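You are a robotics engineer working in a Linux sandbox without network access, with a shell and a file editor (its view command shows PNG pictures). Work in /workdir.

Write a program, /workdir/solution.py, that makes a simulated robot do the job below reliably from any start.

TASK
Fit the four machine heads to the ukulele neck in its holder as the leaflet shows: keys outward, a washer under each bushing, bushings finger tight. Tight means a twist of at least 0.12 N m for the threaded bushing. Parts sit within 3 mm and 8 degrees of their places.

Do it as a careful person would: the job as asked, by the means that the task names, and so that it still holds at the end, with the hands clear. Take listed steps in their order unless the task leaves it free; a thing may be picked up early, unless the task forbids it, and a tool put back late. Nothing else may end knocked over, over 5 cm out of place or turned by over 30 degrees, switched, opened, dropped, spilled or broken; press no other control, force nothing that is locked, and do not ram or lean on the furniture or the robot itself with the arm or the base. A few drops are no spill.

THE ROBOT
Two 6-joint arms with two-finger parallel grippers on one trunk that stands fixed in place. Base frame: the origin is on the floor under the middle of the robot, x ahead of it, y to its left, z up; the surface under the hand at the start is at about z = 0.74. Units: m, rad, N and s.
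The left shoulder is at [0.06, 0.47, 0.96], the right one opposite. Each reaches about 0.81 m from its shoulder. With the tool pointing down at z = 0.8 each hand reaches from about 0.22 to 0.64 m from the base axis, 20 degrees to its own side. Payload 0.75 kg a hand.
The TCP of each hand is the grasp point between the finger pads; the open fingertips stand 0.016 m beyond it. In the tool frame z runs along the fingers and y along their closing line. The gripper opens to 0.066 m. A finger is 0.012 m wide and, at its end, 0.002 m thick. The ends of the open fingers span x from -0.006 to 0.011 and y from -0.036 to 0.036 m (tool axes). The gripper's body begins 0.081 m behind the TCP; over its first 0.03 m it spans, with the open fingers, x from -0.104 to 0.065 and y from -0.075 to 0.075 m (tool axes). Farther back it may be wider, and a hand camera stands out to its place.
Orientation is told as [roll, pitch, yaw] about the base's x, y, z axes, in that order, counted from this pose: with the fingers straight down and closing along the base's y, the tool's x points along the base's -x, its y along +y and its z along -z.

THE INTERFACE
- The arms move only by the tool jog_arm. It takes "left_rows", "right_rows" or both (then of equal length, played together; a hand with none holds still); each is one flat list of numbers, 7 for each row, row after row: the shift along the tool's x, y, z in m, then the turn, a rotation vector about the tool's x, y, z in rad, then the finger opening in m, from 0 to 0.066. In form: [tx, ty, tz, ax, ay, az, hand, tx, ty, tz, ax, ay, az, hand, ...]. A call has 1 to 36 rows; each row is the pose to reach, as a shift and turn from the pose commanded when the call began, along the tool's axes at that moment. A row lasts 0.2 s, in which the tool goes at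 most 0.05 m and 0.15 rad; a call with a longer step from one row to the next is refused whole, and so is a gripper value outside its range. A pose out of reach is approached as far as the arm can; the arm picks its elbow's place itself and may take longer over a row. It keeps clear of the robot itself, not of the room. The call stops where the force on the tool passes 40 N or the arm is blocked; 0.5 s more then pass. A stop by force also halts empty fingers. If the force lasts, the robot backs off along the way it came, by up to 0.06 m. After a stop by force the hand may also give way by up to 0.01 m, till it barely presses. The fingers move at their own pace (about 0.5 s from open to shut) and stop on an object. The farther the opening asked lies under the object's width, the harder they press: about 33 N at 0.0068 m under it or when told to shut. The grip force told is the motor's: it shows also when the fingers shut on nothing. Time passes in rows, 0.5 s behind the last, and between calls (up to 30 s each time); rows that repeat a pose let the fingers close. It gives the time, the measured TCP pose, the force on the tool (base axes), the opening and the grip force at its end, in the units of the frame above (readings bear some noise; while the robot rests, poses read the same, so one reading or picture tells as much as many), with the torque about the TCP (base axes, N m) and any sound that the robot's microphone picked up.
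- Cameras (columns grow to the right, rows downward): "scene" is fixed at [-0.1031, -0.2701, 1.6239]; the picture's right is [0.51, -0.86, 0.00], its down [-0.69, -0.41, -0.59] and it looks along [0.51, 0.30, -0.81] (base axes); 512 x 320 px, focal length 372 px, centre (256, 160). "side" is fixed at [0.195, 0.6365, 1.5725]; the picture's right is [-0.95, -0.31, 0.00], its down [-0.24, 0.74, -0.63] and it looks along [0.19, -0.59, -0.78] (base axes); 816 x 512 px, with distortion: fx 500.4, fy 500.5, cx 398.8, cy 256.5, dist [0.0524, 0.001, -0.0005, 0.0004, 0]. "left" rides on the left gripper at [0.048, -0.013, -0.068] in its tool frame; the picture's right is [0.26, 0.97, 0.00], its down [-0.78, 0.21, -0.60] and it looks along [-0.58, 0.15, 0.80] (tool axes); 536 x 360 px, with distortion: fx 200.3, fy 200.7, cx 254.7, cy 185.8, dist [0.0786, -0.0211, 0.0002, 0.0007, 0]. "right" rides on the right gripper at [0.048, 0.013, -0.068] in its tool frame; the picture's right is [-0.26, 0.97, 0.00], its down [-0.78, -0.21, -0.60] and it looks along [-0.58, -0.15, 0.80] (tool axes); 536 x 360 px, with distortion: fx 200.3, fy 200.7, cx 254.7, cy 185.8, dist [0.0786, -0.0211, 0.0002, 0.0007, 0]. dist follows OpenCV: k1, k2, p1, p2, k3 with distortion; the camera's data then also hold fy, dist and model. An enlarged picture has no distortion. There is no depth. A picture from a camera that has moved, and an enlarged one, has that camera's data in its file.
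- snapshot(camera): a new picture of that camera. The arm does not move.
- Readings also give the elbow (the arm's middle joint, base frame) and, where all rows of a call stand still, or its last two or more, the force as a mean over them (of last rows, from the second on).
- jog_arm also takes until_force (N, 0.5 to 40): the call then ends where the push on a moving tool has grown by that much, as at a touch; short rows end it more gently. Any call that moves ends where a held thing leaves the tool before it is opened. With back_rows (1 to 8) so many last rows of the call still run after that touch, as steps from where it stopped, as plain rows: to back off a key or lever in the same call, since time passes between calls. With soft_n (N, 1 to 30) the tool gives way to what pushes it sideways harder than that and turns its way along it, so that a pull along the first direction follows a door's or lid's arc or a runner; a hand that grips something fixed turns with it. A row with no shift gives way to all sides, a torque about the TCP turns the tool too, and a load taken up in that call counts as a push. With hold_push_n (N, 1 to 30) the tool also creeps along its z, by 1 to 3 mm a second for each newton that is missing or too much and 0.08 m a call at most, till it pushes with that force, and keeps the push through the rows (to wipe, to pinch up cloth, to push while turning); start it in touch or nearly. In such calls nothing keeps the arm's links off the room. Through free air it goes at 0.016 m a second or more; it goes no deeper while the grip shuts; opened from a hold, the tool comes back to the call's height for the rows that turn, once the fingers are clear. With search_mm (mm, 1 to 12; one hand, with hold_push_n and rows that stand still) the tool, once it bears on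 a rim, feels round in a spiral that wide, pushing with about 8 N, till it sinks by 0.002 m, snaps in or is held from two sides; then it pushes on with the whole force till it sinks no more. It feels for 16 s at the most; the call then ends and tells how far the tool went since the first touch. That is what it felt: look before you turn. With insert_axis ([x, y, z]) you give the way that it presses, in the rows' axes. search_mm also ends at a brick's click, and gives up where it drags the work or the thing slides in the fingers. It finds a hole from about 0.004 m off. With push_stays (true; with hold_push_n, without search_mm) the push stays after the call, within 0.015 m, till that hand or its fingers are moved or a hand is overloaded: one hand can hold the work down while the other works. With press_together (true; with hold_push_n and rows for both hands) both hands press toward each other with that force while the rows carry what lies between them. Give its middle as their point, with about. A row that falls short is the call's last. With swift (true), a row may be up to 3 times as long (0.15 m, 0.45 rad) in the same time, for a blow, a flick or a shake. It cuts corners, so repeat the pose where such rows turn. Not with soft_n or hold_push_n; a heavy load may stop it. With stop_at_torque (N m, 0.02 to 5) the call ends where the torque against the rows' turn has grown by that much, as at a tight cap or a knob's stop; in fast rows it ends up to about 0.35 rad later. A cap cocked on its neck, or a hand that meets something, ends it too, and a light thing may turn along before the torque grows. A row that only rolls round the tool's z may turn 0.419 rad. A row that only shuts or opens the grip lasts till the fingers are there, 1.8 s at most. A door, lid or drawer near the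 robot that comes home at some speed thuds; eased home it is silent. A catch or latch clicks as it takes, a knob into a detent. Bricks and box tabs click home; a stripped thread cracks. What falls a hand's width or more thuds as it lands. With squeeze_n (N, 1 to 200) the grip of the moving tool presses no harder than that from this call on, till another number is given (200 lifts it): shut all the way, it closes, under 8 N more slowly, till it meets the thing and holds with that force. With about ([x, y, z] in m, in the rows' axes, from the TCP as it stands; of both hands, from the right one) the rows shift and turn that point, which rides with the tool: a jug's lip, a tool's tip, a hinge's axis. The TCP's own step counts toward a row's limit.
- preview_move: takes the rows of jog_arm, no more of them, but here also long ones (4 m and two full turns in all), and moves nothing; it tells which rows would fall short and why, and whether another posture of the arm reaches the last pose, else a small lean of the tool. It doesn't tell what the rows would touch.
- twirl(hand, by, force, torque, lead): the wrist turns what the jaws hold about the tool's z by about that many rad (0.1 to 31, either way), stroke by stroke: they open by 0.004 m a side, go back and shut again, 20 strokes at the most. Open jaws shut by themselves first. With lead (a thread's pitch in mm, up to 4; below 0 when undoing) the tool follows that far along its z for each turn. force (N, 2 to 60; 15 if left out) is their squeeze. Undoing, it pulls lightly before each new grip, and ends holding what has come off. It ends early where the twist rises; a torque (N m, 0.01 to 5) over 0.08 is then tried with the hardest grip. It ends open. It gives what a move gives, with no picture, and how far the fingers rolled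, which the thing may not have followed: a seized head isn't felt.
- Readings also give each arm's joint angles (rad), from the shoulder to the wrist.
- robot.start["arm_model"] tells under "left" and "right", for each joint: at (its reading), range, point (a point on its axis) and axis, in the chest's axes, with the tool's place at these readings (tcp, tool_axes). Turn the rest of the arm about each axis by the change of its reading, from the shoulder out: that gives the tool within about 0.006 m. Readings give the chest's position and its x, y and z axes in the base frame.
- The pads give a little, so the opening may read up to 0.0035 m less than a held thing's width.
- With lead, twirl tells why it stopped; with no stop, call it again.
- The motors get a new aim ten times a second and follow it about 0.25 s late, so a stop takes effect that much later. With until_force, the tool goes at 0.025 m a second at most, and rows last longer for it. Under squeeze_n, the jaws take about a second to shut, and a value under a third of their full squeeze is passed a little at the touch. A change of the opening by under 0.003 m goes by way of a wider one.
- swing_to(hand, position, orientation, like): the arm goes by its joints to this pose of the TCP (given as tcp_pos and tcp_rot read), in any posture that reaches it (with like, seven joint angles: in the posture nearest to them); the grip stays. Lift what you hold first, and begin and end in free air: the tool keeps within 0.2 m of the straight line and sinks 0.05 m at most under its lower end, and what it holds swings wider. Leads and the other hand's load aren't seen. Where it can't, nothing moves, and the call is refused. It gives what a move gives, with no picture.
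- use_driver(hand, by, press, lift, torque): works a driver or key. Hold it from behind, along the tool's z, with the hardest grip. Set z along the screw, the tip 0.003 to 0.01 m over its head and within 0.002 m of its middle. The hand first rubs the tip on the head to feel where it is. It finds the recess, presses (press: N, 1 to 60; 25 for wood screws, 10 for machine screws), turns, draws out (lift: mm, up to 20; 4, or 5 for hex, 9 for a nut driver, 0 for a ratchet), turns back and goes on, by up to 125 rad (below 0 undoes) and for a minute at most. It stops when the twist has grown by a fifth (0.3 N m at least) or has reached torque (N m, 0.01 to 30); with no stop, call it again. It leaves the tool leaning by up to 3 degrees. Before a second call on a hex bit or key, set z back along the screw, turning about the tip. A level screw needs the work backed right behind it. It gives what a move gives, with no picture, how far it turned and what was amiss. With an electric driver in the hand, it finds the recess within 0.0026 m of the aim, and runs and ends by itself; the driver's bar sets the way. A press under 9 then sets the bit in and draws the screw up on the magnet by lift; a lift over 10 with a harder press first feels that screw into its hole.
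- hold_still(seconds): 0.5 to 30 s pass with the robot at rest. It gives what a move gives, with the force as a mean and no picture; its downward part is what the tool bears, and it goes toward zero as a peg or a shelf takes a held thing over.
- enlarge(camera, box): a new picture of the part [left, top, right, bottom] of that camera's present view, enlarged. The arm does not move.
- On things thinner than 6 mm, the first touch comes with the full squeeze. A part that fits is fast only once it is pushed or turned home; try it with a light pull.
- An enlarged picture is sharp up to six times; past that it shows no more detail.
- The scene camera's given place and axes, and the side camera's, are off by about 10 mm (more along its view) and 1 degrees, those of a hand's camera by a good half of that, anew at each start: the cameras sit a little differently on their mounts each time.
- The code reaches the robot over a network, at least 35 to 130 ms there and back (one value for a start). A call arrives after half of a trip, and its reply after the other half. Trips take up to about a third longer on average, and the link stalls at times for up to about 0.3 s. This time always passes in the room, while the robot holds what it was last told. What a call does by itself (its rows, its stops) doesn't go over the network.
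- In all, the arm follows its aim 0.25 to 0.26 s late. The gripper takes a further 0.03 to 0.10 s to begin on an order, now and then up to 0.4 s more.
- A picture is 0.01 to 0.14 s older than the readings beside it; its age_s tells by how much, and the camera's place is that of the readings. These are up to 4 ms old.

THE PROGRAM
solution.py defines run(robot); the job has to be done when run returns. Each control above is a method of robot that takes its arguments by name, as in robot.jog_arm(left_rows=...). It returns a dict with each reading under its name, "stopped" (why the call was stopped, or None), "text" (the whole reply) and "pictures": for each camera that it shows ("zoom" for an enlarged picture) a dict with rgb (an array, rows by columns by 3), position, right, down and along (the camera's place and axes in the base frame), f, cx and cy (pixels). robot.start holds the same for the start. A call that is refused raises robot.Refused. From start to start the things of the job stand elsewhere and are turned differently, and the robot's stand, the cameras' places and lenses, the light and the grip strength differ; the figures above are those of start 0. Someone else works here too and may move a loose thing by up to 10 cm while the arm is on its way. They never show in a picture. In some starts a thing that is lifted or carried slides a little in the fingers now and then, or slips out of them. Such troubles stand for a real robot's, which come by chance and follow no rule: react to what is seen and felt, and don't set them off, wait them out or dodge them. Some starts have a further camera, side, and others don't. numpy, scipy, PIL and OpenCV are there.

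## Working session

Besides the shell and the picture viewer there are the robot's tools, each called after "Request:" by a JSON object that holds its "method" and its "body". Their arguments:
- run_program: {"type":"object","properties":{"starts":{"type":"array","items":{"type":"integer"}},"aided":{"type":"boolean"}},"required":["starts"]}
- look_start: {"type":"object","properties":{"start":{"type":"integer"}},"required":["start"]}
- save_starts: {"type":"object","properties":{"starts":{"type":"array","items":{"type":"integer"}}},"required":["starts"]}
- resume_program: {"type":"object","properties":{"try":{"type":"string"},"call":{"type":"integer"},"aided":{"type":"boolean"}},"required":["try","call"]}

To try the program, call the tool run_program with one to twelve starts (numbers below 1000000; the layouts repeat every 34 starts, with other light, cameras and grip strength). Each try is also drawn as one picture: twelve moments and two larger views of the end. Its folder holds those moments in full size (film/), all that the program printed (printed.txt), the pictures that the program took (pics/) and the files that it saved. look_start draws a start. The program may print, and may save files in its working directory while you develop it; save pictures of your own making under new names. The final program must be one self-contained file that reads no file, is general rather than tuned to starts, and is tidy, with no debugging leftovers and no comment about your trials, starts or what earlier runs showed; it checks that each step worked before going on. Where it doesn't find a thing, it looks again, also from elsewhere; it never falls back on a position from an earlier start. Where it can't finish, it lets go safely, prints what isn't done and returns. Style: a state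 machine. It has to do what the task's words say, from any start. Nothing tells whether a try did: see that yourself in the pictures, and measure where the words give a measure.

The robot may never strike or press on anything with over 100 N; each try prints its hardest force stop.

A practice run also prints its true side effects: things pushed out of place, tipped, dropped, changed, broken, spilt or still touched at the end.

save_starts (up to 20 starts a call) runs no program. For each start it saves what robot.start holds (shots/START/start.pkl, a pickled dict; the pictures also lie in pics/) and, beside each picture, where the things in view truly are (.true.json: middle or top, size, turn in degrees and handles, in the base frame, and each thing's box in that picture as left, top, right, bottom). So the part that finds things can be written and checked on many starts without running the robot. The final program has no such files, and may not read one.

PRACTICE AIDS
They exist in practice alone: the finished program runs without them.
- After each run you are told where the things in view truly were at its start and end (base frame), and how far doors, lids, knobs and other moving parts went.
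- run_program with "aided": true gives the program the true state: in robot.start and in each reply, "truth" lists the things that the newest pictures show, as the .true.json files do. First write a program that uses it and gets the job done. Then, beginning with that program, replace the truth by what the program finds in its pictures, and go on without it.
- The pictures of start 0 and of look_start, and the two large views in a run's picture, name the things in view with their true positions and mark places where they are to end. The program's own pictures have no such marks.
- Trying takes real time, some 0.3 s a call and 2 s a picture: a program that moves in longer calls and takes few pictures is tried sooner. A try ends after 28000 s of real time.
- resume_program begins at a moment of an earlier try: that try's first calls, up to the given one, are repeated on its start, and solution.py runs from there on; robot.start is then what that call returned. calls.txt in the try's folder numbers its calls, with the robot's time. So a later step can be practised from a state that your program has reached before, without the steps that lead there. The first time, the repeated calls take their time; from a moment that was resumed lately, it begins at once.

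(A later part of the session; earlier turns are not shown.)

View /workdir/runs/039_start209/film.png

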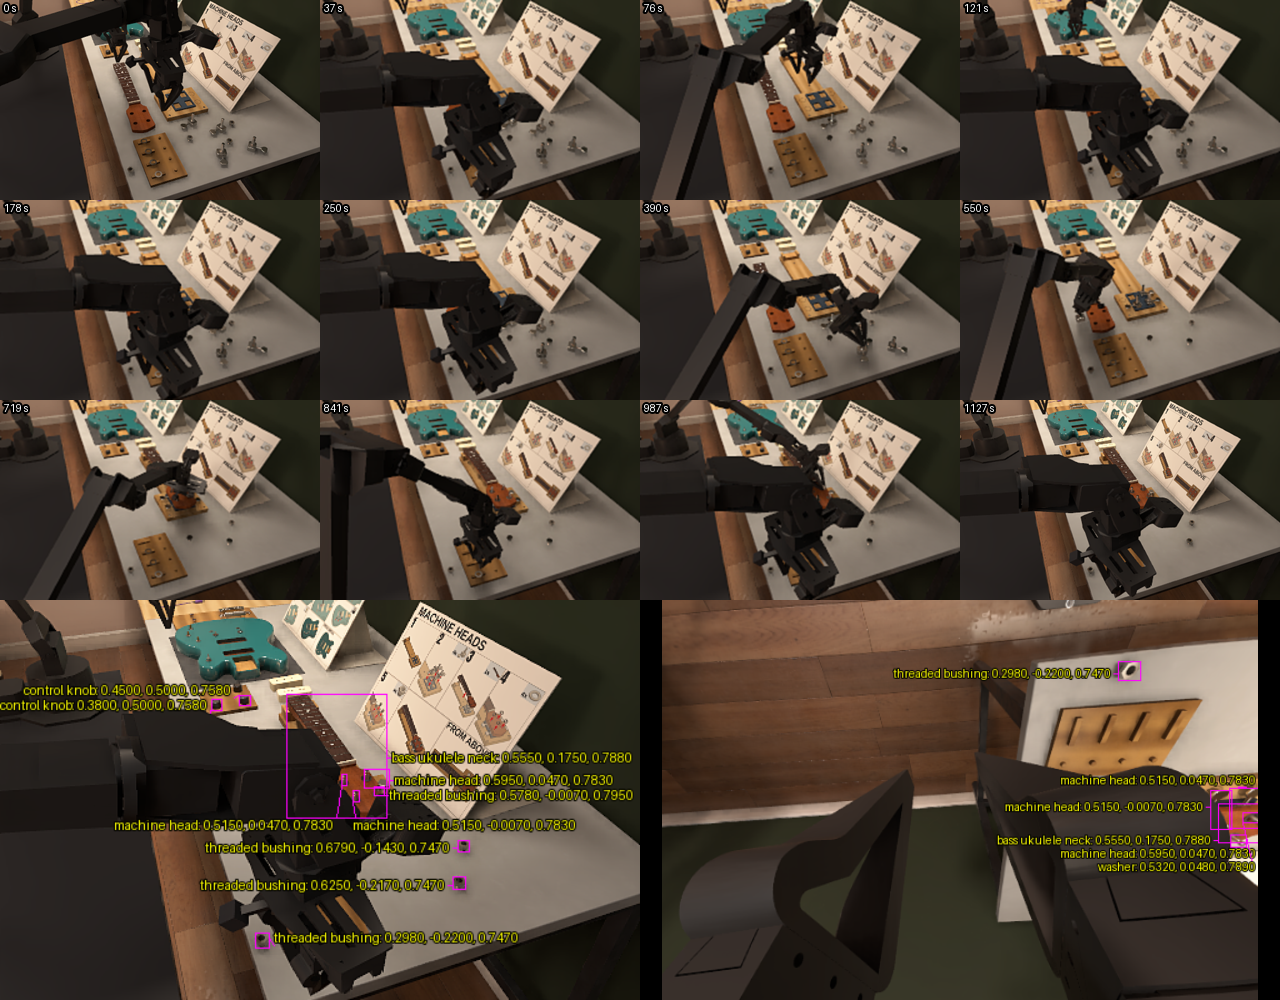

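```bash
cd /workdir; cat dev/fake.py | head -150; grep -h "chi\|SPANNER" runs/*_start5/log.txt runs/*_start39/log.txt runs/*_start73/log.txt runs/*_start107/log.txt runs/*_start141/log.txt 2>/dev/null | cut -c1-220; ls -d runs/*_start{5,39,73,107,141}
```

```text
"""dry run of the logic: python3 dev/fake.py [-v] [-d seed] layouts..."""
import os,sys
os.environ["OMP_NUM_THREADS"]=os.environ["OPENBLAS_NUM_THREADS"]="1"
sys.path[:0]=['/workdir/tmp']
exec(compile(open('/workdir/dev/lib.py').read(),'/workdir/dev/lib.py','exec')); exec(open('/workdir/dev/rec.py').read())
from lay import things
snap=lambda *a:None
HOLD,LEAF=pickle.load(open('/workdir/tmp/holders2.pkl','rb'))
class World:
    class Refused(Exception): pass
    def __init__(w,s,seed):
        w.start=pickle.load(open('/workdir/shots/%d/start.pkl'%s,'rb')); w.n=0; w.time=0; w.pics=0; w.last=w.start; w.rng=np.random.default_rng(seed+s); w.trouble=seed
        w.arms={k:Arm(w,k) for k in('left','right')}; w.H=HOLD[s]; w.L=level(w.H[:3,3]+[.17,.1,0],-np.pi/2); w.P=[]; w.hits={}
        for a in w.arms.values(): a.aim=a.q.copy(); a.cmd=a.chain.forward(a.q)[0]; a.turning=None
        for t in things(s):
            c=np.array([*t['centre'][:2],.74]); y=t['yaw']*DEG; n=t['name']
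            if n=='machine head': w.P.append(Part(HEADS,level(c,y+np.pi/2)@pose((-.0168,0,0))))
            if n=='washer': w.P.append(Part(WASHERS,level(c+Z*0.018,0)))
            if n=='threaded bushing':
                M=level(c+Z*(t['foot_top_z'][0]-.74)*(t['tilt']==0),y+30*DEG)@BUSHINGS.rests[{0:0,180:1,90:2}[int(round(t['tilt']/90)*90)]]; w.P.append(Part(BUSHINGS,M))
            if 'neck' in n: w.P.append(Part(NECKS,level(c,y)@pose((0.156,0,0))))
            if n=='washer board': w.P.append(Part(BOARDS,level(c,y)))
            if n=='leaflet' and c[1]<.4: w.L=level(c,y)@pose((0,-.088,0))
        w.L=LEAF.get(s,w.L)
        if SHIFT is not None:
            d=np.r_[np.array(SHIFT)*MM-w.H[:2,3],0]; w.H=shifted(w.H,d); w.L=shifted(w.L,d)
            for p in w.P: p.pose=shifted(p.pose,d)
            def bad(p): return p.kind in (HEADS,BUSHINGS) and (p.middle[0]<.2 or min(norm(p.middle[:2]-[.06,y]) for y in (.47,-.47))>.71)
            for p in w.P:
                rest=p.pose
                while bad(p):
                    M=level(w.H[:3,3]+[w.rng.uniform(-.24,.15),w.rng.uniform(-.33,0),0],w.rng.uniform(0,7))@p.kind.rests[0]; T=w.terrain(p)
                    if T.above(carry(M,p.kind.shape.points),T.coarse).min()>-1e-3: p.pose=M
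    def terrain(w,*out): return Terrain(.74,[(PLATFORM,np.eye(4)),(HOLDER.solids+TAIL.solids,w.H),(LEAFLET_STEPS,w.L)]+[p.body for p in w.P if p not in out])
    def seat(w,kind,post): return w.H@(pose(Z*kind.seat) if kind is NECKS else pose((*POSTS[post]*MM,kind.seat)))
    def drop(w,p):
        for post in range(p.kind.count):
            S=w.seat(p.kind,post)
            if norm((p.pose-S)[:2,3])<.003 and lean(p.pose)<.1: p.pose=level(S[:3,3]+Z*.006*(p.kind is BUSHINGS),heading(p.pose[:,0])); p.post=post; return
        rest=min(p.kind.rests,key=lambda r:abs(lean(r)-lean(p.pose))); R=swing(p.pose[:3,:3]@(p.kind.like(rest,p.pose) if 0 else rest)[2,:3],Z) if lean(rest)<.1 or lean(rest)>3 else np.eye(3)
        p.pose=turned(p.pose,R,p.middle); T=w.terrain(p); pts=carry(p.pose,p.kind.shape.points); p.pose=shifted(p.pose,-Z*T.above(pts,T.heights).min())
    def scatter(w,p,at):
        T=w.terrain(p)
        for k in range(300):
            M=level(np.r_[at[:2]+w.rng.uniform(-1,1,2)*(.05+k/3000),.74],w.rng.uniform(0,7) if p.kind.small else heading(p.pose[:,0]))@p.kind.rests[w.rng.integers(len(p.kind.rests))]
            if M[0,3]>.22 and T.above(carry(M,p.kind.shape.points),T.medium).min()>-1e-3: p.pose=M; log('** scattered',p.kind.name,p.middle*1000,lean(M)/DEG); return
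    def jog_arm(w,left_rows=None,right_rows=None,**o):
        side='left' if left_rows else 'right'; a=w.arms[side]; rows=np.reshape(left_rows or right_rows,(-1,7)); assert 1<=len(rows)<=36; w.n+=1; w.time+=.2*len(rows)+.6; O=B=a.cmd; stop=None; text=''; had=a.part
        other=[b for b in w.arms.values() if b is not a][0]
        T=w.terrain(a.part,*[p for p in w.P if p.kind.small and norm(p.middle[:2]-carry(a.tool,PAD)[:2])<.02])
        for r in rows:
            M=O@nudge(r[:6]); d=six(inverse(B)@M); B=M
            if norm(d[:3])>.05 or norm(d[3:])>.15 or not 0<=r[6]<=.066: raise w.Refused('row too long')
            a.aim=a.chain.solve(M,a.aim); a.cmd=M; e=norm(a.chain.error(a.aim,M)[0][:3])
            if e>.003: text+='short by %.4f m '%e
            before=a.tool; a.q=np.clip(a.q,a.aim-TRAIL,a.aim+TRAIL); tool=a.tool; w.sh=max(getattr(w,"sh",0),a.q[1]); w.wp=min(getattr(w,"wp",9),a.q[4])
            if r[6]>.002:
                if a.part: p=a.part; a.part=None; w.drop(p)
                a.gap=r[6]; a.turning=None
            elif a.gap>.002 and not a.part and not a.turning:
                pad=carry(tool,PAD); a.gap=0
                for p in w.P:
                    if p.kind is not BOARDS and not a.turning and not a.part and not (p.post is not None and any(o.post is not None and FITTINGS.index(o.kind)>FITTINGS.index(p.kind) and (o.post==p.post or o.kind is NECKS) for o in w.P)) and norm(carry(p.pose,p.kind.grasps[::7]@np.r_[PAD,1]@np.eye(4)[:,:3])-pad).min()<.0075:
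                        a.gap=p.kind.width-.001
                        if p.kind is BUSHINGS and p.post is not None: a.turning=p; a.slip=0
                        else:
                            if p.kind is BUSHINGS and max((p.pose[:3,:3]@f)@tool[:3,1] for f in p.kind.flats)<np.cos(22*DEG): a.gap=.0185
                            elif p.kind is BUSHINGS: p.pose=turned(p.pose,swing(max((p.pose[:3,:3]@f for f in p.kind.flats),key=tool[:3,1].dot),tool[:3,1]),pad)
                            a.part=p; a.held=inverse(tool)@p.pose; p.post=None
            if a.turning:
                p=a.turning; d=turn_vector(tool[:3,:3]@before[:3,:3].T)[2]
                if p.pose[2,3]>w.seat(BUSHINGS,0)[2,3]: p.pose=shifted(turned(p.pose,turn(Z*d),p.middle),Z*d/2/np.pi*MM)
                else: a.slip+=d; a.gap=.0196*np.cos(abs(wrap(a.slip-30*DEG,60*DEG)))-.0006; p.tight=True
            if a.part:
                a.part.pose=tool@a.held
                if w.trouble and a.part.pose[2,3]>.8 and w.rng.random()<.0015: p=a.part; a.part=None; a.gap=0; w.scatter(p,p.pose[:3,3]); stop='slipped out'; break
                if w.trouble and w.rng.random()<.003: a.held=turned(a.held,turn(Y*w.rng.normal()*(.2 if a.part.kind.small else .02)),PAD); log('** slid')
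            if a.part: T=w.terrain(a.part,*[p for p in w.P if p.kind.small and norm(p.middle[:2]-carry(a.tool,PAD)[:2])<.02]) if r is rows[0] or a.part is not had else T; had=a.part
            room=min(T.room(tool,P,T.heights) for P in hand_points(round(float(a.gap),3)))
            if a.part and norm((a.part.pose-w.H)[:2,3])>.05: room=min(room,T.room(a.part.pose,a.part.kind.shape.points[::5],T.heights)+.003)
            if room<-.0015: w.hits[w.n]=round(room*1000,1); log('** HIT',side,room*1000,tool[:3,3])
            near=norm(carry(tool,hand_points(.03)[1][::5])[:,None]-carry(other.tool,hand_points(.03)[1][::5])).min()
            if near<.03: w.hits[w.n]='hands %.0f'%(near*1000)
        r=dict(stopped=stop,text=text,time=w.time)
        for k,b in w.arms.items():
            R=b.tool[:3,:3]@DOWN; r.update({k+'_tcp_pos':b.tool[:3,3],k+'_tcp_rot':[np.arctan2(R[2,1],R[2,2]),-np.arcsin(R[2,0]),np.arctan2(R[1,0],R[0,0])],k+'_joint angles':np.insert(b.q,2,0),k+'_finger_gap':b.gap,k+'_torque':[0,0,0]})
        w.last=r; return r
    def enlarge(w,camera,box):
        L=w.arms[camera].lens; k=536/(box[2]-box[0]); w.pics+=1; w.n+=1
        return dict(pictures=dict(zoom=dict(rgb=np.zeros((357,536,3),np.uint8),f=L['f']*k,cx=(L['cx']-box[0])*k,cy=(L['cy']-box[1])*k)))
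class Fit:
    def __init__(f,views,shape,guess,spread,reaches,axes=None):
        shape=NECK if shape is HOLES else shape
        C=[W.H] if shape is HOLDER else [p.kind.like(p.pose,guess) for p in W.P if p.kind.shape is (HEAD if shape is POST_TOP else shape)]
        if shape is POST_TOP: C=[pose(M[:3,3]) for M in C]
        d=lambda M:norm(carry(M,shape.middle)-carry(guess,shape.middle))+norm(six(inverse(M)@guess)[3:])*min(shape.size,.05)/2
        M=min(C,key=d); ok=d(M)<reaches[0]*1.7*MM; f.pose=shifted(M,W.rng.normal(size=3)*1e-4) if ok else guess
        P=carry(f.pose,shape.points); share=views[0].shows(P).mean(); f.length=share*shape.lengths.sum()*.6; f.merit=f.quality=.8 if ok and share>.05 else .1
def spot(self,view,kind,middle,half,ground,floor=0):
    return [f for p in W.P if p.kind is kind and (abs((p.middle if kind.small else p.pose[:3,3])-middle)[:2]<half).all() for f in [kind.fit(view,p.pose)] if f.merit>.5]
Bench.spot=spot
if os.environ.get('MIS'):
    _jn,_j=Hands.judge_neck,Hands.judge; _done=set()
    def jn(self,watcher,part):
        r=_jn(self,watcher,part)
        if (id(W),0) not in _done:
            _done.add((id(W),0)); part.post=None; part.pose=shifted(part.pose,np.array([.003,.002,.003]))
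            if os.environ['MIS']=='2': self.parts.remove(part)
        return r
    def j(self,arm,part,post):
        r=_j(self,arm,part,post)
        if (id(W),part.kind) not in _done: _done.add((id(W),part.kind)); part.post=None; return r and os.environ['MIS']=='1'
        return r
    Hands.judge_neck,Hands.judge=jn,j
def calibrate(self): self.holder,self.leaflet=W.H,W.L
Bench.calibrate=calibrate
A=sys.argv[1:]; SHIFT=tuple(map(int,A.pop(A.index('-s')+1).split(','))) if '-s' in A else None; TAG='_%d_%d'%SHIFT if SHIFT else ''; seed=int(A.pop(A.index('-d')+1)) if '-d' in A else 0
for s in [int(a) for a in A if a.isdigit()] if __name__=='__main__' else []:
    W=_rec=World(s,seed); _log=open('/workdir/tmp/fake%d%s.txt'%(s,TAG),'w'); t=time.process_time(); print('==',s,TAG,flush=True)
    try: run(W)
    except Exception: traceback.print_exc(limit=-3)
    _log.close(); L=open('/workdir/tmp/fake%d%s.txt'%(s,TAG)).read()
    print("   sh %.3f wp %.2f"%(W.sh,W.wp),"calls",W.n,'pics',W.pics,'sim %.0f cpu %.0f'%(W.time,time.process_time()-t),'fitted',sum(p.post is not None for p in W.P),'tight',sum(p.tight for p in W.P),'relays',len(re.findall('] down',L)),'maxcost',max(map(float,re.findall(r'PLAN.*cost ([\d.]+)',L)),default=0),'spanner',re.findall(r'SPANNER \d (\w)\w+ tilt (-?\d+)',L),'hits',dict(list(W.hits.items())[:6]),flush=True)
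[29] chi [2.7, 2.5, 3.1, 2.5, 4.9, 4.1, 5.4, 5.1, 5.1, 7.2, 5.3]
[29] PLAN machine head right post 1 from [551.5  -93.89 738.24] to [535.04  -0.93 756.24] tilt -30 twist 20/-5 cpu 0.3
[33] found machine head 0.62 [-4.22 -4.22 -0.92] mm [ 0.05 -0.08  1.09] deg
[54] PLAN machine head right post 3 from [ 631.5  -153.89  738.24] to [534.34  53.07 756.24] tilt -40 twist 31/-9 cpu 0.2
[58] found machine head 0.69 [-5.07 -5.17 -2.19] mm [ 0.05 -0.03  0.95] deg
[79] PLAN machine head right post 0 from [ 575.53 -251.93  738.24] to [581.04  -0.33 756.24] tilt -40 twist -75/35 cpu 0.1
[83] found machine head 0.81 [-7.97  1.55 -1.56] mm [-0.2  -0.06  1.05] deg
<run_path>.Setback: no machine head can be gripped
[32] chi [3.3, 2.6, 4.2, 2.3, 2.1, 3.2, 4.2, 4.3, 8.2, 6.6, 5.1, 6.2, 7.5] [555.    25.33 741.68] mm [  0.     0.   -89.39] deg [694.54 127.44 741.89] mm [  0.     0.   -86.62] deg
[37] chi [array([2.7, 2. , 3.2, 2. , 2.2, 1.2, 1.8, 0.9, 1.2]), array([1.2, 2.1, 2.3, 2.1, 2.5, 2.2, 2.9, 1.1])] [556.23  23.96 739.56] mm [  0.     0.   -89.53] deg [689.19 127.62 739.72] mm [  0.     0.   -86.45] deg
[49] candidate machine head merit 0.47 lean 0
[50] examine machine head merit 0.55 len 401 lean 0 [536.83 -95.23 764.49] [0.1  0.07 0.32] mm [ 0.07 -0.08  1.2 ] deg 
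[67] candidate machine head merit 0.53 lean 0
[68] examine machine head merit 0.55 len 416 lean 0 [ 574.26 -264.24  764.5 ] [ 0.08  0.16 -0.17] mm [ 0.13  0.04 -0.9 ] deg 
[68] candidate machine head merit 0.54 lean 0
[69] examine machine head merit 0.61 len 399 lean 0 [ 696.52 -267.96  764.51] [-0.33 -0.7  -0.05] mm [-0.06 -0.14 -0.39] deg 
[79] candidate machine head merit 0.50 lean 0
[80] examine machine head merit 0.55 len 415 lean 0 [ 617.12 -153.28  764.84] [-0.38  0.22 -0.18] mm [-0.12  0.07  1.05] deg 
[85] candidate machine head merit 0.34 lean 138
[86] examine machine head merit 0.34 len 297 lean 138 [377.48 329.57 776.94] [ 0.05  0.21 -0.04] mm [-0.25 -0.01 -0.23] deg 
[86] candidate machine head merit 0.32 lean 138
[87] examine machine head merit 0.37 len 337 lean 138 [376.74 252.38 777.32] [ 0.16 -1.03  0.16] mm [ 0.08 -0.17  0.08] deg 
[87] candidate machine head merit 0.31 lean 138
[88] examine machine head merit 0.35 len 321 lean 138 [375.36 171.92 777.37] [-1.67  1.22  1.61] mm [-0.22 -0.09 -0.19] deg 
[104] candidate machine head merit 0.34 lean 90
[105] examine machine head merit 0.35 len 312 lean 138 [367.24 302.   796.08] [28.17 -3.73 16.96] mm [-43.65 -99.68  97.63] deg 
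[111] STOCK [('washer board', [394, -197, 748], 0), ('neck', [393, 146, 754], 0), ('machine head', [537, -96, 765], 0), ('bushing', [514, -158, 746], 0), ('washer', [370, -175, 758], 0), ('washer', [370, -130, 758], 0), 
[114] examine machine head merit 0.53 len 317 lean 0 [536.86 -95.62 764.83] [-0.51 -0.7   0.29] mm [-0.06  0.05  0.19] deg 
[122] inhand machine head merit 0.47 0.0089 [-1.47 -1.36 -2.86] mm [-0.64 -2.56  0.54] deg
[129] examine machine head merit 0.56 len 399 lean 0 [ 574.07 -264.28  764.32] [ 0.34 -0.41  0.26] mm [ 0.03 -0.12  0.51] deg 
[136] inhand machine head merit 0.56 0.0089 [ 0.29  0.17 -0.8 ] mm [ 0.37  0.04 -0.67] deg
[143] examine machine head merit 0.58 len 393 lean 0 [ 695.7  -268.28  764.51] [-0.08 -0.05 -0.35] mm [-0.07  0.02  0.23] deg 
[151] inhand machine head merit 0.52 0.0089 [ 0.15  0.12 -0.47] mm [-0.78  0.86 -0.92] deg
[158] examine machine head merit 0.61 len 281 lean 0 [ 617.6  -153.76  764.64] [0.1  0.67 0.15] mm [ 0.09  0.02 -0.79] deg 
[164] inhand machine head merit 0.53 0.0089 [-1.81 -0.11 -1.84] mm [-0.28  2.39 -0.64] deg
[37] chi [array([4.1, 1.9, 2.7, 1.7, 3.8, 0.9, 2.5, 1.8, 0.7]), array([2. , 1.7, 1.7, 2. , 2.6, 1.8, 4.2, 0.8])] [556.67  23.54 738.95] mm [  0.     0.   -89.49] deg [692.42 124.05 739.41] mm [  0.     0.   -84.53] deg
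[49] candidate machine head merit 0.56 lean 0
[50] examine machine head merit 0.63 len 401 lean 0 [538.24 -94.6  763.91] [1.03 0.53 0.41] mm [ 0.02 -0.04  1.93] deg 
[67] candidate machine head merit 0.55 lean 0
[68] examine machine head merit 0.66 len 400 lean 0 [ 696.44 -268.51  764.05] [-0.3  -0.55 -0.16] mm [-0.04 -0.13 -0.94] deg 
[68] candidate machine head merit 0.49 lean 0
[69] examine machine head merit 0.60 len 419 lean 0 [ 575.09 -265.19  763.83] [ 0.09 -1.3  -0.13] mm [0.18 0.04 0.99] deg 
[73] candidate machine head merit 0.36 lean 90
[74] examine machine head merit 0.36 len 367 lean 90 [ 600.7  -363.48  767.43] [  3.03 -11.58  -3.53] mm [ -0.06   0.   -89.99] deg 
[74] candidate machine head merit 0.33 lean 90
[75] examine machine head merit 0.35 len 376 lean 90 [ 632.92 -357.86  767.4 ] [-0.08  0.88 -0.04] mm [ 1.14 -0.02  0.02] deg 
[81] candidate machine head merit 0.64 lean 0
[82] examine machine head merit 0.68 len 400 lean 0 [ 619.32 -154.51  763.63] [ 1.14 -0.09  0.01] mm [-0.05  0.02 -0.6 ] deg 
< truncated lines 172-490 >
....03 0.44 0.88] mm [-0.75 -0.06  0.01] deg 
[503] candidate machine head merit 0.41 lean 90
[504] examine machine head merit 0.37 len 370 lean 90 [ 287.04 -322.29  755.15] [0.88 0.02 0.16] mm [0.09 0.39 0.  ] deg 
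[505] candidate machine head merit 0.31 lean 90
[506] examine machine head merit 0.32 len 371 lean 90 [ 282.89 -306.85  768.97] [  3.   -10.31 -15.57] mm [ 3.51 -3.58 89.96] deg 
[515] candidate machine head merit 0.33 lean 90
[516] examine machine head merit 0.24 len 405 lean 90 [700.26 -62.3  782.97] [-0.07  0.61 -0.27] mm [-0.55  0.27  0.  ] deg 
[520] candidate machine head merit 0.51 lean 0
[521] examine machine head merit 0.54 len 412 lean 0 [ 717.6  -216.12  765.45] [ 0.03 -0.42  0.27] mm [-0.08 -0.11 -1.3 ] deg 
[521] STOCK [('washer board', [390, -199, 749], 2, 0.63), ('neck', [393, 145, 753], 0, 0.72), ('washer', [367, -131, 758], 0, 0.83), ('washer', [367, -176, 759], 0, 0.78), ('washer', [368, -221, 758], 0, 0.84), ('bushing
[521] PLAN machine head right post None cost 2.4 from [ 717.13 -216.72  765.76] lean 0 tilt 38 KEEN
[524] examine machine head merit 0.60 len 396 lean 0 [ 717.13 -216.72  765.76] [-0.99  1.66 -0.34] mm [0.05 0.15 0.41] deg 
[530] inhand machine head merit 0.46 0.0086 [ 0.33  0.9  -0.13] mm [-0.53  1.21 -0.63] deg
[534] SETBACK no machine head can be taken to its place
[539] fitted machine head 0 merit 0.47 [ 1.16 -0.52 -1.19] lean 0.6 yaw 0.1
[540] fitted machine head 1 merit 0.48 [-0.2   0.42 -0.69] lean 1.0 yaw 0.1
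[541] fitted machine head 2 merit 0.14 [ 1.44  1.58 -3.84] lean 1.7 yaw -1.0
[542] fitted machine head 3 merit 0.61 [-0.82  0.62 -0.37] lean 1.3 yaw 1.7
[570] candidate machine head merit 0.36 lean 138
[571] examine machine head merit 0.27 len 309 lean 138 [378.08 207.9  778.43] [ 0.2  -1.5  -0.25] mm [-0.46  0.04 -0.52] deg 
[571] candidate machine head merit 0.35 lean 138
[572] examine machine head merit 0.26 len 309 lean 138 [378.91 277.79 778.74] [-0.27 -1.36  0.22] mm [ 1.39 -0.01  1.49] deg 
[573] candidate machine head merit 0.33 lean 138
[574] examine machine head merit 0.22 len 321 lean 138 [377.28 145.84 779.97] [-0.32  1.6   0.52] mm [ 1.37 -0.08  1.55] deg 
[592] candidate machine head merit 0.58 lean 0
[593] examine machine head merit 0.54 len 414 lean 0 [ 719.32 -211.28  765.43] [-0.15 -0.48  0.15] mm [ 0.01  0.14 -0.37] deg 
[601] STOCK [('washer board', [393, -199, 747], 0, 0.74), ('neck', [390, 145, 756], 1, 0.71), ('washer', [367, -132, 757], 0, 0.74), ('washer', [367, -177, 757], 0, 0.78), ('bushing', [317, -77, 747], 0, 0.68), ('bushing
[601] PLAN machine head right post None cost 2.4 from [ 718.89 -211.69  765.54] lean 0 tilt 36 KEEN
[604] examine machine head merit 0.54 len 392 lean 0 [ 718.89 -211.69  765.54] [ 0.44  0.44 -0.08] mm [-0.06 -0.11  0.13] deg 
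[615] inhand machine head merit 0.48 0.0086 [ 1.08  1.   -0.63] mm [-0.56  0.46 -0.44] deg
[619] SETBACK no machine head can be taken to its place
[624] fitted machine head 0 merit 0.52 [ 1.   -0.08 -0.91] lean 0.9 yaw -0.1
[625] fitted machine head 1 merit 0.45 [ 0.12 -0.3   1.11] lean 2.0 yaw -0.4
[626] fitted machine head 2 merit 0.13 [ 1.03  1.59 -4.37] lean 1.7 yaw -0.3
[627] fitted machine head 3 merit 0.46 [ 0.46  0.42 -0.66] lean 0.7 yaw 1.1
[650] candidate machine head merit 0.37 lean 138
[651] examine machine head merit 0.35 len 253 lean 138 [380.48 213.24 778.22] [ 0.54 -0.03 -0.49] mm [-0.09 -0.04 -0.15] deg 
[651] candidate machine head merit 0.31 lean 90
[652] examine machine head merit 0.19 len 328 lean 90 [381.58 192.62 796.75] [-0.01  0.31  1.46] mm [0.47 0.04 0.01] deg 
[669] candidate machine head merit 0.34 lean 90
[670] examine machine head merit 0.31 len 379 lean 90 [ 274.28 -323.7   769.01] [0.03 0.44 0.66] mm [-0.86  0.12  0.02] deg 
[672] candidate machine head merit 0.32 lean 90
[673] examine machine head merit 0.24 len 379 lean 90 [ 285.79 -314.04  755.15] [ 0.85 -0.02  0.55] mm [ 0.05  0.06 -0.  ] deg 
[673] candidate machine head merit 0.32 lean 90
[674] examine machine head merit 0.39 len 332 lean 90 [ 271.94 -324.99  768.92] [-0.07 -2.66  4.64] mm [-8.6   0.21 -0.02] deg 
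[682] candidate machine head merit 0.32 lean 90
[683] examine machine head merit 0.25 len 405 lean 90 [701.05 -61.93 782.99] [-0.06  0.98 -0.04] mm [-0.13  0.26  0.01] deg 
[685] candidate machine head merit 0.37 lean 138
[686] examine machine head merit 0.28 len 291 lean 138 [ 437.38 -326.92  750.45] [-0.18  0.14  0.11] mm [-0.07  0.01 -0.14] deg 
[690] candidate machine head merit 0.39 lean 90
[691] examine machine head merit 0.34 len 292 lean 90 [ 627.19 -347.07  755.12] [-1.12 -0.04 -0.71] mm [  5.35   0.13 179.92] deg 
[691] candidate machine head merit 0.37 lean 90
[692] examine machine head merit 0.32 len 394 lean 90 [ 593.86 -347.73  755.15] [ 0.12 -0.02  0.01] mm [ 0.08 -0.31  0.  ] deg 
[692] candidate machine head merit 0.34 lean 90
[693] examine machine head merit 0.35 len 364 lean 90 [ 612.31 -353.52  768.99] [ 2.98  0.13 -6.65] mm [-1.66  1.57 89.99] deg 
[695] candidate machine head merit 0.54 lean 0
[696] examine machine head merit 0.57 len 415 lean 0 [ 722.45 -209.97  765.5 ] [-0.2  -0.02  0.03] mm [ 0.09  0.05 -0.77] deg 
[696] STOCK [('washer board', [393, -199, 748], 0, 0.74), ('neck', [392, 145, 755], 1, 0.77), ('washer', [367, -131, 757], 0, 0.83), ('washer', [367, -176, 757], 0, 0.77), ('washer', [367, -221, 757], 0, 0.89), ('bushing
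[696] PLAN machine head right post None cost 2.6 from [ 722.14 -210.08  765.51] lean 0 tilt 40 KEEN
[699] examine machine head merit 0.57 len 392 lean 0 [ 722.14 -210.08  765.51] [ 0.3  -1.37  0.11] mm [-0.04 -0.03  0.63] deg 
[709] inhand machine head merit 0.49 0.0086 [ 1.16  1.29 -0.33] mm [-0.39  0.45 -0.71] deg
[713] SETBACK no machine head can be taken to its place
[718] fitted machine head 0 merit 0.47 [ 1.02 -0.3  -1.07] lean 0.7 yaw 0.0
[719] fitted machine head 1 merit 0.50 [-0.21  0.33 -0.21] lean 0.4 yaw -0.1
[720] fitted machine head 2 merit 0.13 [ 1.23  1.58 -3.72] lean 1.7 yaw -0.5
[721] fitted machine head 3 merit 0.49 [ 0.43  0.52 -0.82] lean 0.8 yaw 1.2
[742] candidate machine head merit 0.38 lean 138
[743] examine machine head merit 0.27 len 309 lean 138 [370.83 252.51 778.33] [ 0.69  0.07 -0.65] mm [-1.01  0.   -1.13] deg 
[775] candidate machine head merit 0.47 lean 0
[776] examine machine head merit 0.55 len 411 lean 0 [ 723.36 -210.67  765.42] [0.21 0.38 0.19] mm [ 0.08 -0.05 -2.15] deg 
[776] STOCK [('washer board', [390, -199, 749], 1, 0.62), ('neck', [392, 145, 755], 1, 0.79), ('bushing', [317, -76, 747], 0, 0.66), ('washer', [368, -221, 758], 0, 0.79), ('washer', [368, -176, 758], 0, 0.86), ('washer'
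[776] PLAN machine head right post None cost 2.7 from [ 723.33 -210.99  765.63] lean 0 tilt 44 KEEN
[779] examine machine head merit 0.62 len 385 lean 0 [ 723.33 -210.99  765.63] [-0.38 -1.19  0.12] mm [-0.02 -0.05  1.27] deg 
[786] inhand machine head merit 0.43 0.0086 [ 0.59  0.64 -0.41] mm [-0.82  0.85 -0.67] deg
[790] SETBACK no machine head can be taken to its place
[795] fitted machine head 0 merit 0.48 [ 0.86  0.03 -0.87] lean 0.9 yaw -0.2
[796] fitted machine head 1 merit 0.48 [-0.17  0.48 -0.91] lean 1.5 yaw 0.2
[797] fitted machine head 2 merit 0.14 [ 1.31  1.59 -4.13] lean 1.9 yaw -0.6
[798] fitted machine head 3 merit 0.52 [ 0.45  0.41 -0.65] lean 0.6 yaw 1.0
[817] candidate machine head merit 0.32 lean 138
[818] examine machine head merit 0.27 len 307 lean 138 [382.02 119.89 778.24] [-0.53  0.81  0.48] mm [-0.54  0.02 -0.66] deg 
[838] candidate machine head merit 0.34 lean 90
[839] examine machine head merit 0.29 len 402 lean 90 [ 253.82 -256.7   755.19] [-0.82  0.04 -0.17] mm [ 0.04  0.28 -0.01] deg 
[839] candidate machine head merit 0.34 lean 90
[840] examine machine head merit 0.24 len 400 lean 90 [ 252.9  -227.32  755.1 ] [-0.24 -0.08  0.5 ] mm [-0.02  0.18  0.01] deg 
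[857] candidate machine head merit 0.36 lean 90
[858] examine machine head merit 0.26 len 405 lean 90 [700.64 -62.06 782.99] [-0.05  1.23 -0.18] mm [0.02 0.26 0.01] deg 
[860] candidate machine head merit 0.31 lean 138
[861] examine machine head merit 0.30 len 291 lean 138 [ 437.68 -326.87  750.38] [ 0.04  0.2  -0.06] mm [0.16 0.03 0.1 ] deg 
[865] candidate machine head merit 0.35 lean 90
[866] examine machine head merit 0.29 len 359 lean 90 [ 597.54 -349.66  755.14] [0.41 0.01 0.02] mm [ 0.07 -1.18  0.01] deg 
[866] candidate machine head merit 0.35 lean 90
[867] examine machine head merit 0.29 len 367 lean 90 [ 631.19 -348.61  755.15] [ 0.21  0.02 -0.02] mm [-0.1  -0.25  0.  ] deg 
[869] candidate machine head merit 0.52 lean 0
[870] examine machine head merit 0.60 len 415 lean 0 [ 727.01 -207.68  765.53] [-0.14 -0.18  0.01] mm [ 0.03  0.05 -0.59] deg 
[870] STOCK [('washer board', [393, -199, 747], 0, 0.74), ('neck', [392, 145, 755], 1, 0.79), ('washer', [367, -131, 757], 0, 0.79), ('washer', [367, -177, 757], 0, 0.8), ('washer', [368, -222, 757], 0, 0.82), ('bushing'
[870] PLAN machine head right post None cost 2.8 from [ 726.7  -207.9   765.52] lean 0 tilt 42 KEEN
[873] examine machine head merit 0.58 len 394 lean 0 [ 726.7  -207.9   765.52] [ 0.42 -0.44  0.33] mm [-0.07 -0.1   0.31] deg 
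[881] inhand machine head merit 0.44 0.0086 [ 1.45  1.77 -2.03] mm [ 0.62 -0.19 -0.82] deg
[885] SETBACK no machine head can be taken to its place
[37] chi [array([1.6, 2.2, 1.8, 2.2, 3.6, 1.7, 1.5, 0.7, 0.8]), array([ 3. , 12.6,  1.7,  4. ,  2.3,  2.5,  3.6,  0.5])] [555.74  23.23 739.64] mm [  0.     0.   -89.46] deg [698.16 123.95 739.79] mm [  0.     0.   -86.3
[49] candidate machine head merit 0.46 lean 0
[50] examine machine head merit 0.62 len 402 lean 0 [536.1  -95.42 764.73] [0.29 0.6  0.46] mm [-0.06  0.01  1.33] deg 
[65] candidate machine head merit 0.55 lean 0
[66] examine machine head merit 0.51 len 411 lean 0 [ 572.48 -265.27  764.57] [ 0.14  0.4  -0.06] mm [ 0.18  0.08 -0.94] deg 
[66] candidate machine head merit 0.54 lean 0
[67] examine machine head merit 0.61 len 400 lean 0 [ 694.57 -269.09  764.7 ] [-0.39 -0.82 -0.04] mm [-0.15 -0.12  0.14] deg 
[75] candidate machine head merit 0.60 lean 0
[76] examine machine head merit 0.62 len 401 lean 0 [ 618.69 -154.85  764.35] [ 1.67 -0.29  0.42] mm [ 0.01 -0.03 -2.05] deg 
[76] STOCK [('washer board', [390, -199, 748], 1, 0.61), ('neck', [392, 144, 754], 0, 0.83), ('machine head', [536, -96, 765], 0, 0.62), ('bushing', [514, -159, 746], 0, 0.8), ('washer', [367, -177, 757], 0, 0.8), ('wash
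[76] PLAN machine head right post 0 cost 7.1 from [ 572.47 -265.45  764.48] lean 0 tilt 40 to [579.    -3.56 757.64] lean 0
[79] examine machine head merit 0.62 len 412 lean 0 [ 572.47 -265.45  764.48] [-1.12 -0.84  0.12] mm [-0.29 -0.15  1.04] deg 
[85] inhand machine head merit 0.47 0.0085 [ 0.09 -0.23 -0.71] mm [-0.18 -0.19 -0.94] deg
[85] PLAN machine head right post 0 cost 4.9 held to [579.    -3.56 757.64] lean 0
[89] inhand machine head merit 0.48 0.0089 [ 1.52  1.71 -0.7 ] mm [ 0.02  0.03 -0.2 ] deg
[99] SUNK machine head right 0 0 tilt 40 [0.33 0.21 8.74] [0.25 0.51 4.04] BLOCKED
[105] SUNK machine head right 0 1 tilt 40 [-0.33 -0.03  9.73] [0.25 0.91 1.36] in
[108] fitted machine head 0 merit 0.53 [ 0.19  0.63 -0.72] lean 0.2 yaw -0.5
[108] PLAN machine head right post None cost 8.9 from [536.06 -96.48 765.18] lean 0 tilt 20 to [315.74  20.03 739.64] lean 0
[111] examine machine head merit 0.65 len 321 lean 0 [536.06 -96.48 765.18] [-1.03 -0.45 -0.41] mm [ 0.    0.03 -0.08] deg 
[117] inhand machine head merit 0.49 0.0089 [-1.18 -0.25 -1.12] mm [-0.34  0.19  0.04] deg
[117] PLAN machine head right post None cost 8.4 held to [315.74  20.03 739.64] lean 0
[120] inhand machine head merit 0.59 0.0089 [ 0.77 -0.03  1.36] mm [-0.17  1.78 -0.02] deg
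[126] PLAN machine head left post 2 cost 3.9 from [315.74   3.23 764.64] lean 0 tilt 30 to [578.49  50.44 757.64] lean 0
[130] examine machine head merit 0.65 len 411 lean 0 [315.74   3.23 764.64] [-1.73  1.35 -0.1 ] mm [ 0.08  0.28 -1.5 ] deg 
[137] inhand machine head merit 0.50 0.0085 [ 1.78 -0.81 -0.88] mm [ 0.6   0.17 -0.04] deg
[137] PLAN machine head left post 2 cost 2.5 held to [578.49  50.44 757.64] lean 0
[140] inhand machine head merit 0.51 0.0085 [ 0.13  0.02 -0.21] mm [0.31 0.03 0.37] deg
[157] SUNK machine head left 2 0 tilt 31 [ 0.64 -0.17  9.72] [ 1.92 -0.17  4.61] BLOCKED
[162] SUNK machine head left 2 1 tilt 31 [0.08 0.24 7.01] [ 0.77 -0.3  -1.4 ] in
[165] fitted machine head 2 merit 0.56 [-1.31  0.83  0.53] lean 0.2 yaw -0.6
[165] PLAN machine head right post 1 cost 3.9 from [ 616.87 -154.43  764.78] lean 0 tilt 30 to [533.    -3.99 757.64] lean 0
[169] examine machine head merit 0.63 len 331 lean 0 [ 616.87 -154.43  764.78] [ 0.53  0.86 -0.97] mm [0.02 0.07 0.43] deg 
[174] inhand machine head merit 0.55 0.0089 [-0.83 -0.34  0.47] mm [ 0.37 -0.7   0.19] deg
[174] PLAN machine head right post 1 cost 2.7 held to [533.    -3.99 757.64] lean 0
[177] inhand machine head merit 0.54 0.0089 [-0.88 -0.34  0.32] mm [-0.87  1.94 -1.01] deg
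[187] SUNK machine head right 1 0 tilt 28 [0.03 0.22 9.4 ] [-0.03 -0.54  2.13] in
[190] fitted machine head 1 merit 0.58 [-0.31 -0.45  0.27] lean 0.3 yaw -0.2
[190] PLAN machine head right post None cost 8.5 from [ 693.76 -269.32  764.7 ] lean 0 tilt 30 to [315.74 -13.57 739.64] lean 0
[193] examine machine head merit 0.62 len 395 lean 0 [ 693.76 -269.32  764.7 ] [ 1.26  1.18 -0.29] mm [-0.04 -0.15 -0.06] deg 
[201] inhand machine head merit 0.50 0.0089 [ 0.94  0.05 -0.14] mm [-1.08 -0.56 -0.23] deg
[201] PLAN machine head right post None cost 7.5 held to [315.74 -13.57 739.64] lean 0
[204] inhand machine head merit 0.58 0.0089 [-0.12 -0.16  0.13] mm [ 0.24 -0.07  0.32] deg
[212] PLAN machine head left post 3 cost 2.0 from [315.74   3.23 764.64] lean 0 tilt 20 to [532.49  50.01 757.64] lean 0
[217] examine machine head merit 0.52 len 396 lean 0 [315.74   3.23 764.64] [ 0.63 -1.9  -0.37] mm [ 0.09  0.02 -0.38] deg 
[223] inhand machine head merit 0.52 0.0085 [ 0.63 -0.17 -0.59] mm [-0.38 -1.43 -0.02] deg
[223] PLAN machine head left post 3 cost 1.4 held to [532.49  50.01 757.64] lean 0
[226] inhand machine head merit 0.51 0.0089 [-0.76 -0.05  0.08] mm [ 0.07  1.34 -1.72] deg
[243] SUNK machine head left 3 0 tilt 19 [ 1.21 -0.07 10.11] [0.24 0.64 1.75] in
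[246] fitted machine head 3 merit 0.57 [-0.75  0.28  0.17] lean 0.5 yaw 0.5
[249] fitted machine head 0 merit 0.48 [-1.59  1.05  0.71] lean 0.6 yaw -1.0
[250] fitted machine head 1 merit 0.49 [-0.5   0.57  0.65] lean 0.2 yaw 0.3
[251] fitted machine head 2 merit 0.53 [-1.16  0.68  0.44] lean 0.4 yaw -0.5
[252] fitted machine head 3 merit 0.58 [-0.93  0.42  0.12] lean 0.9 yaw 0.3
[648] SPANNER 0 right tilt 45.0 yaw 40.0 cost 7.1
[853] SPANNER 1 right tilt 35.0 yaw 40.0 cost 1.7
[1048] SPANNER 2 left tilt 35.0 yaw 320.0 cost 1.7
[1243] SPANNER 3 left tilt 25.0 yaw 320.0 cost 0.8
runs/014_start5
runs/027_start5
runs/028_start5
runs/033_start5
runs/034_start73
runs/035_start107
runs/036_start141ls: cannot access 'runs/*_start39': No such file or directory
```

```bash
cd /workdir; R=runs/039_start213; ls $R/pics/*.png | sed 's/.*\///; s/_zoom.png//' | tr '\n' ' '
```

```text
000_left.png 000_right.png 000_scene.png 000_side.png 003 006 007 010 013 016 018 021 023 026 032 034 037 039 042 044 047 050 051 055 056 060 061 063 064 065 067 068 070 071 072 073 075 076 078 082 083 084 085 086 087 090 091 093 094 097 100 101 102 106 107 108 110 113 115 118 120 122 124 125 130 136 140 141 184 185 233 234 253 256 260 264 265 292 297 310 314 326 335 339 340 366 367 399 400 413 418 424 428 438 442 445 446 463 467 468 469 470 473 478 482 485 490 493 495 500 503 513 520 522 526 530 533 543 545 551 554 561 566 568 570 575 578 580 586 588 590 595 598 604 610 612 614 620 623 625 628 630 632 637 640 646 649 651 654 659 662 664 668 670 672 677 680 688 691 693 695 700 703 706 712 714 716 721 724 729 733 735 737 742 751 758 761 765 770 773 775 777 782 785 787 798 800 
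```

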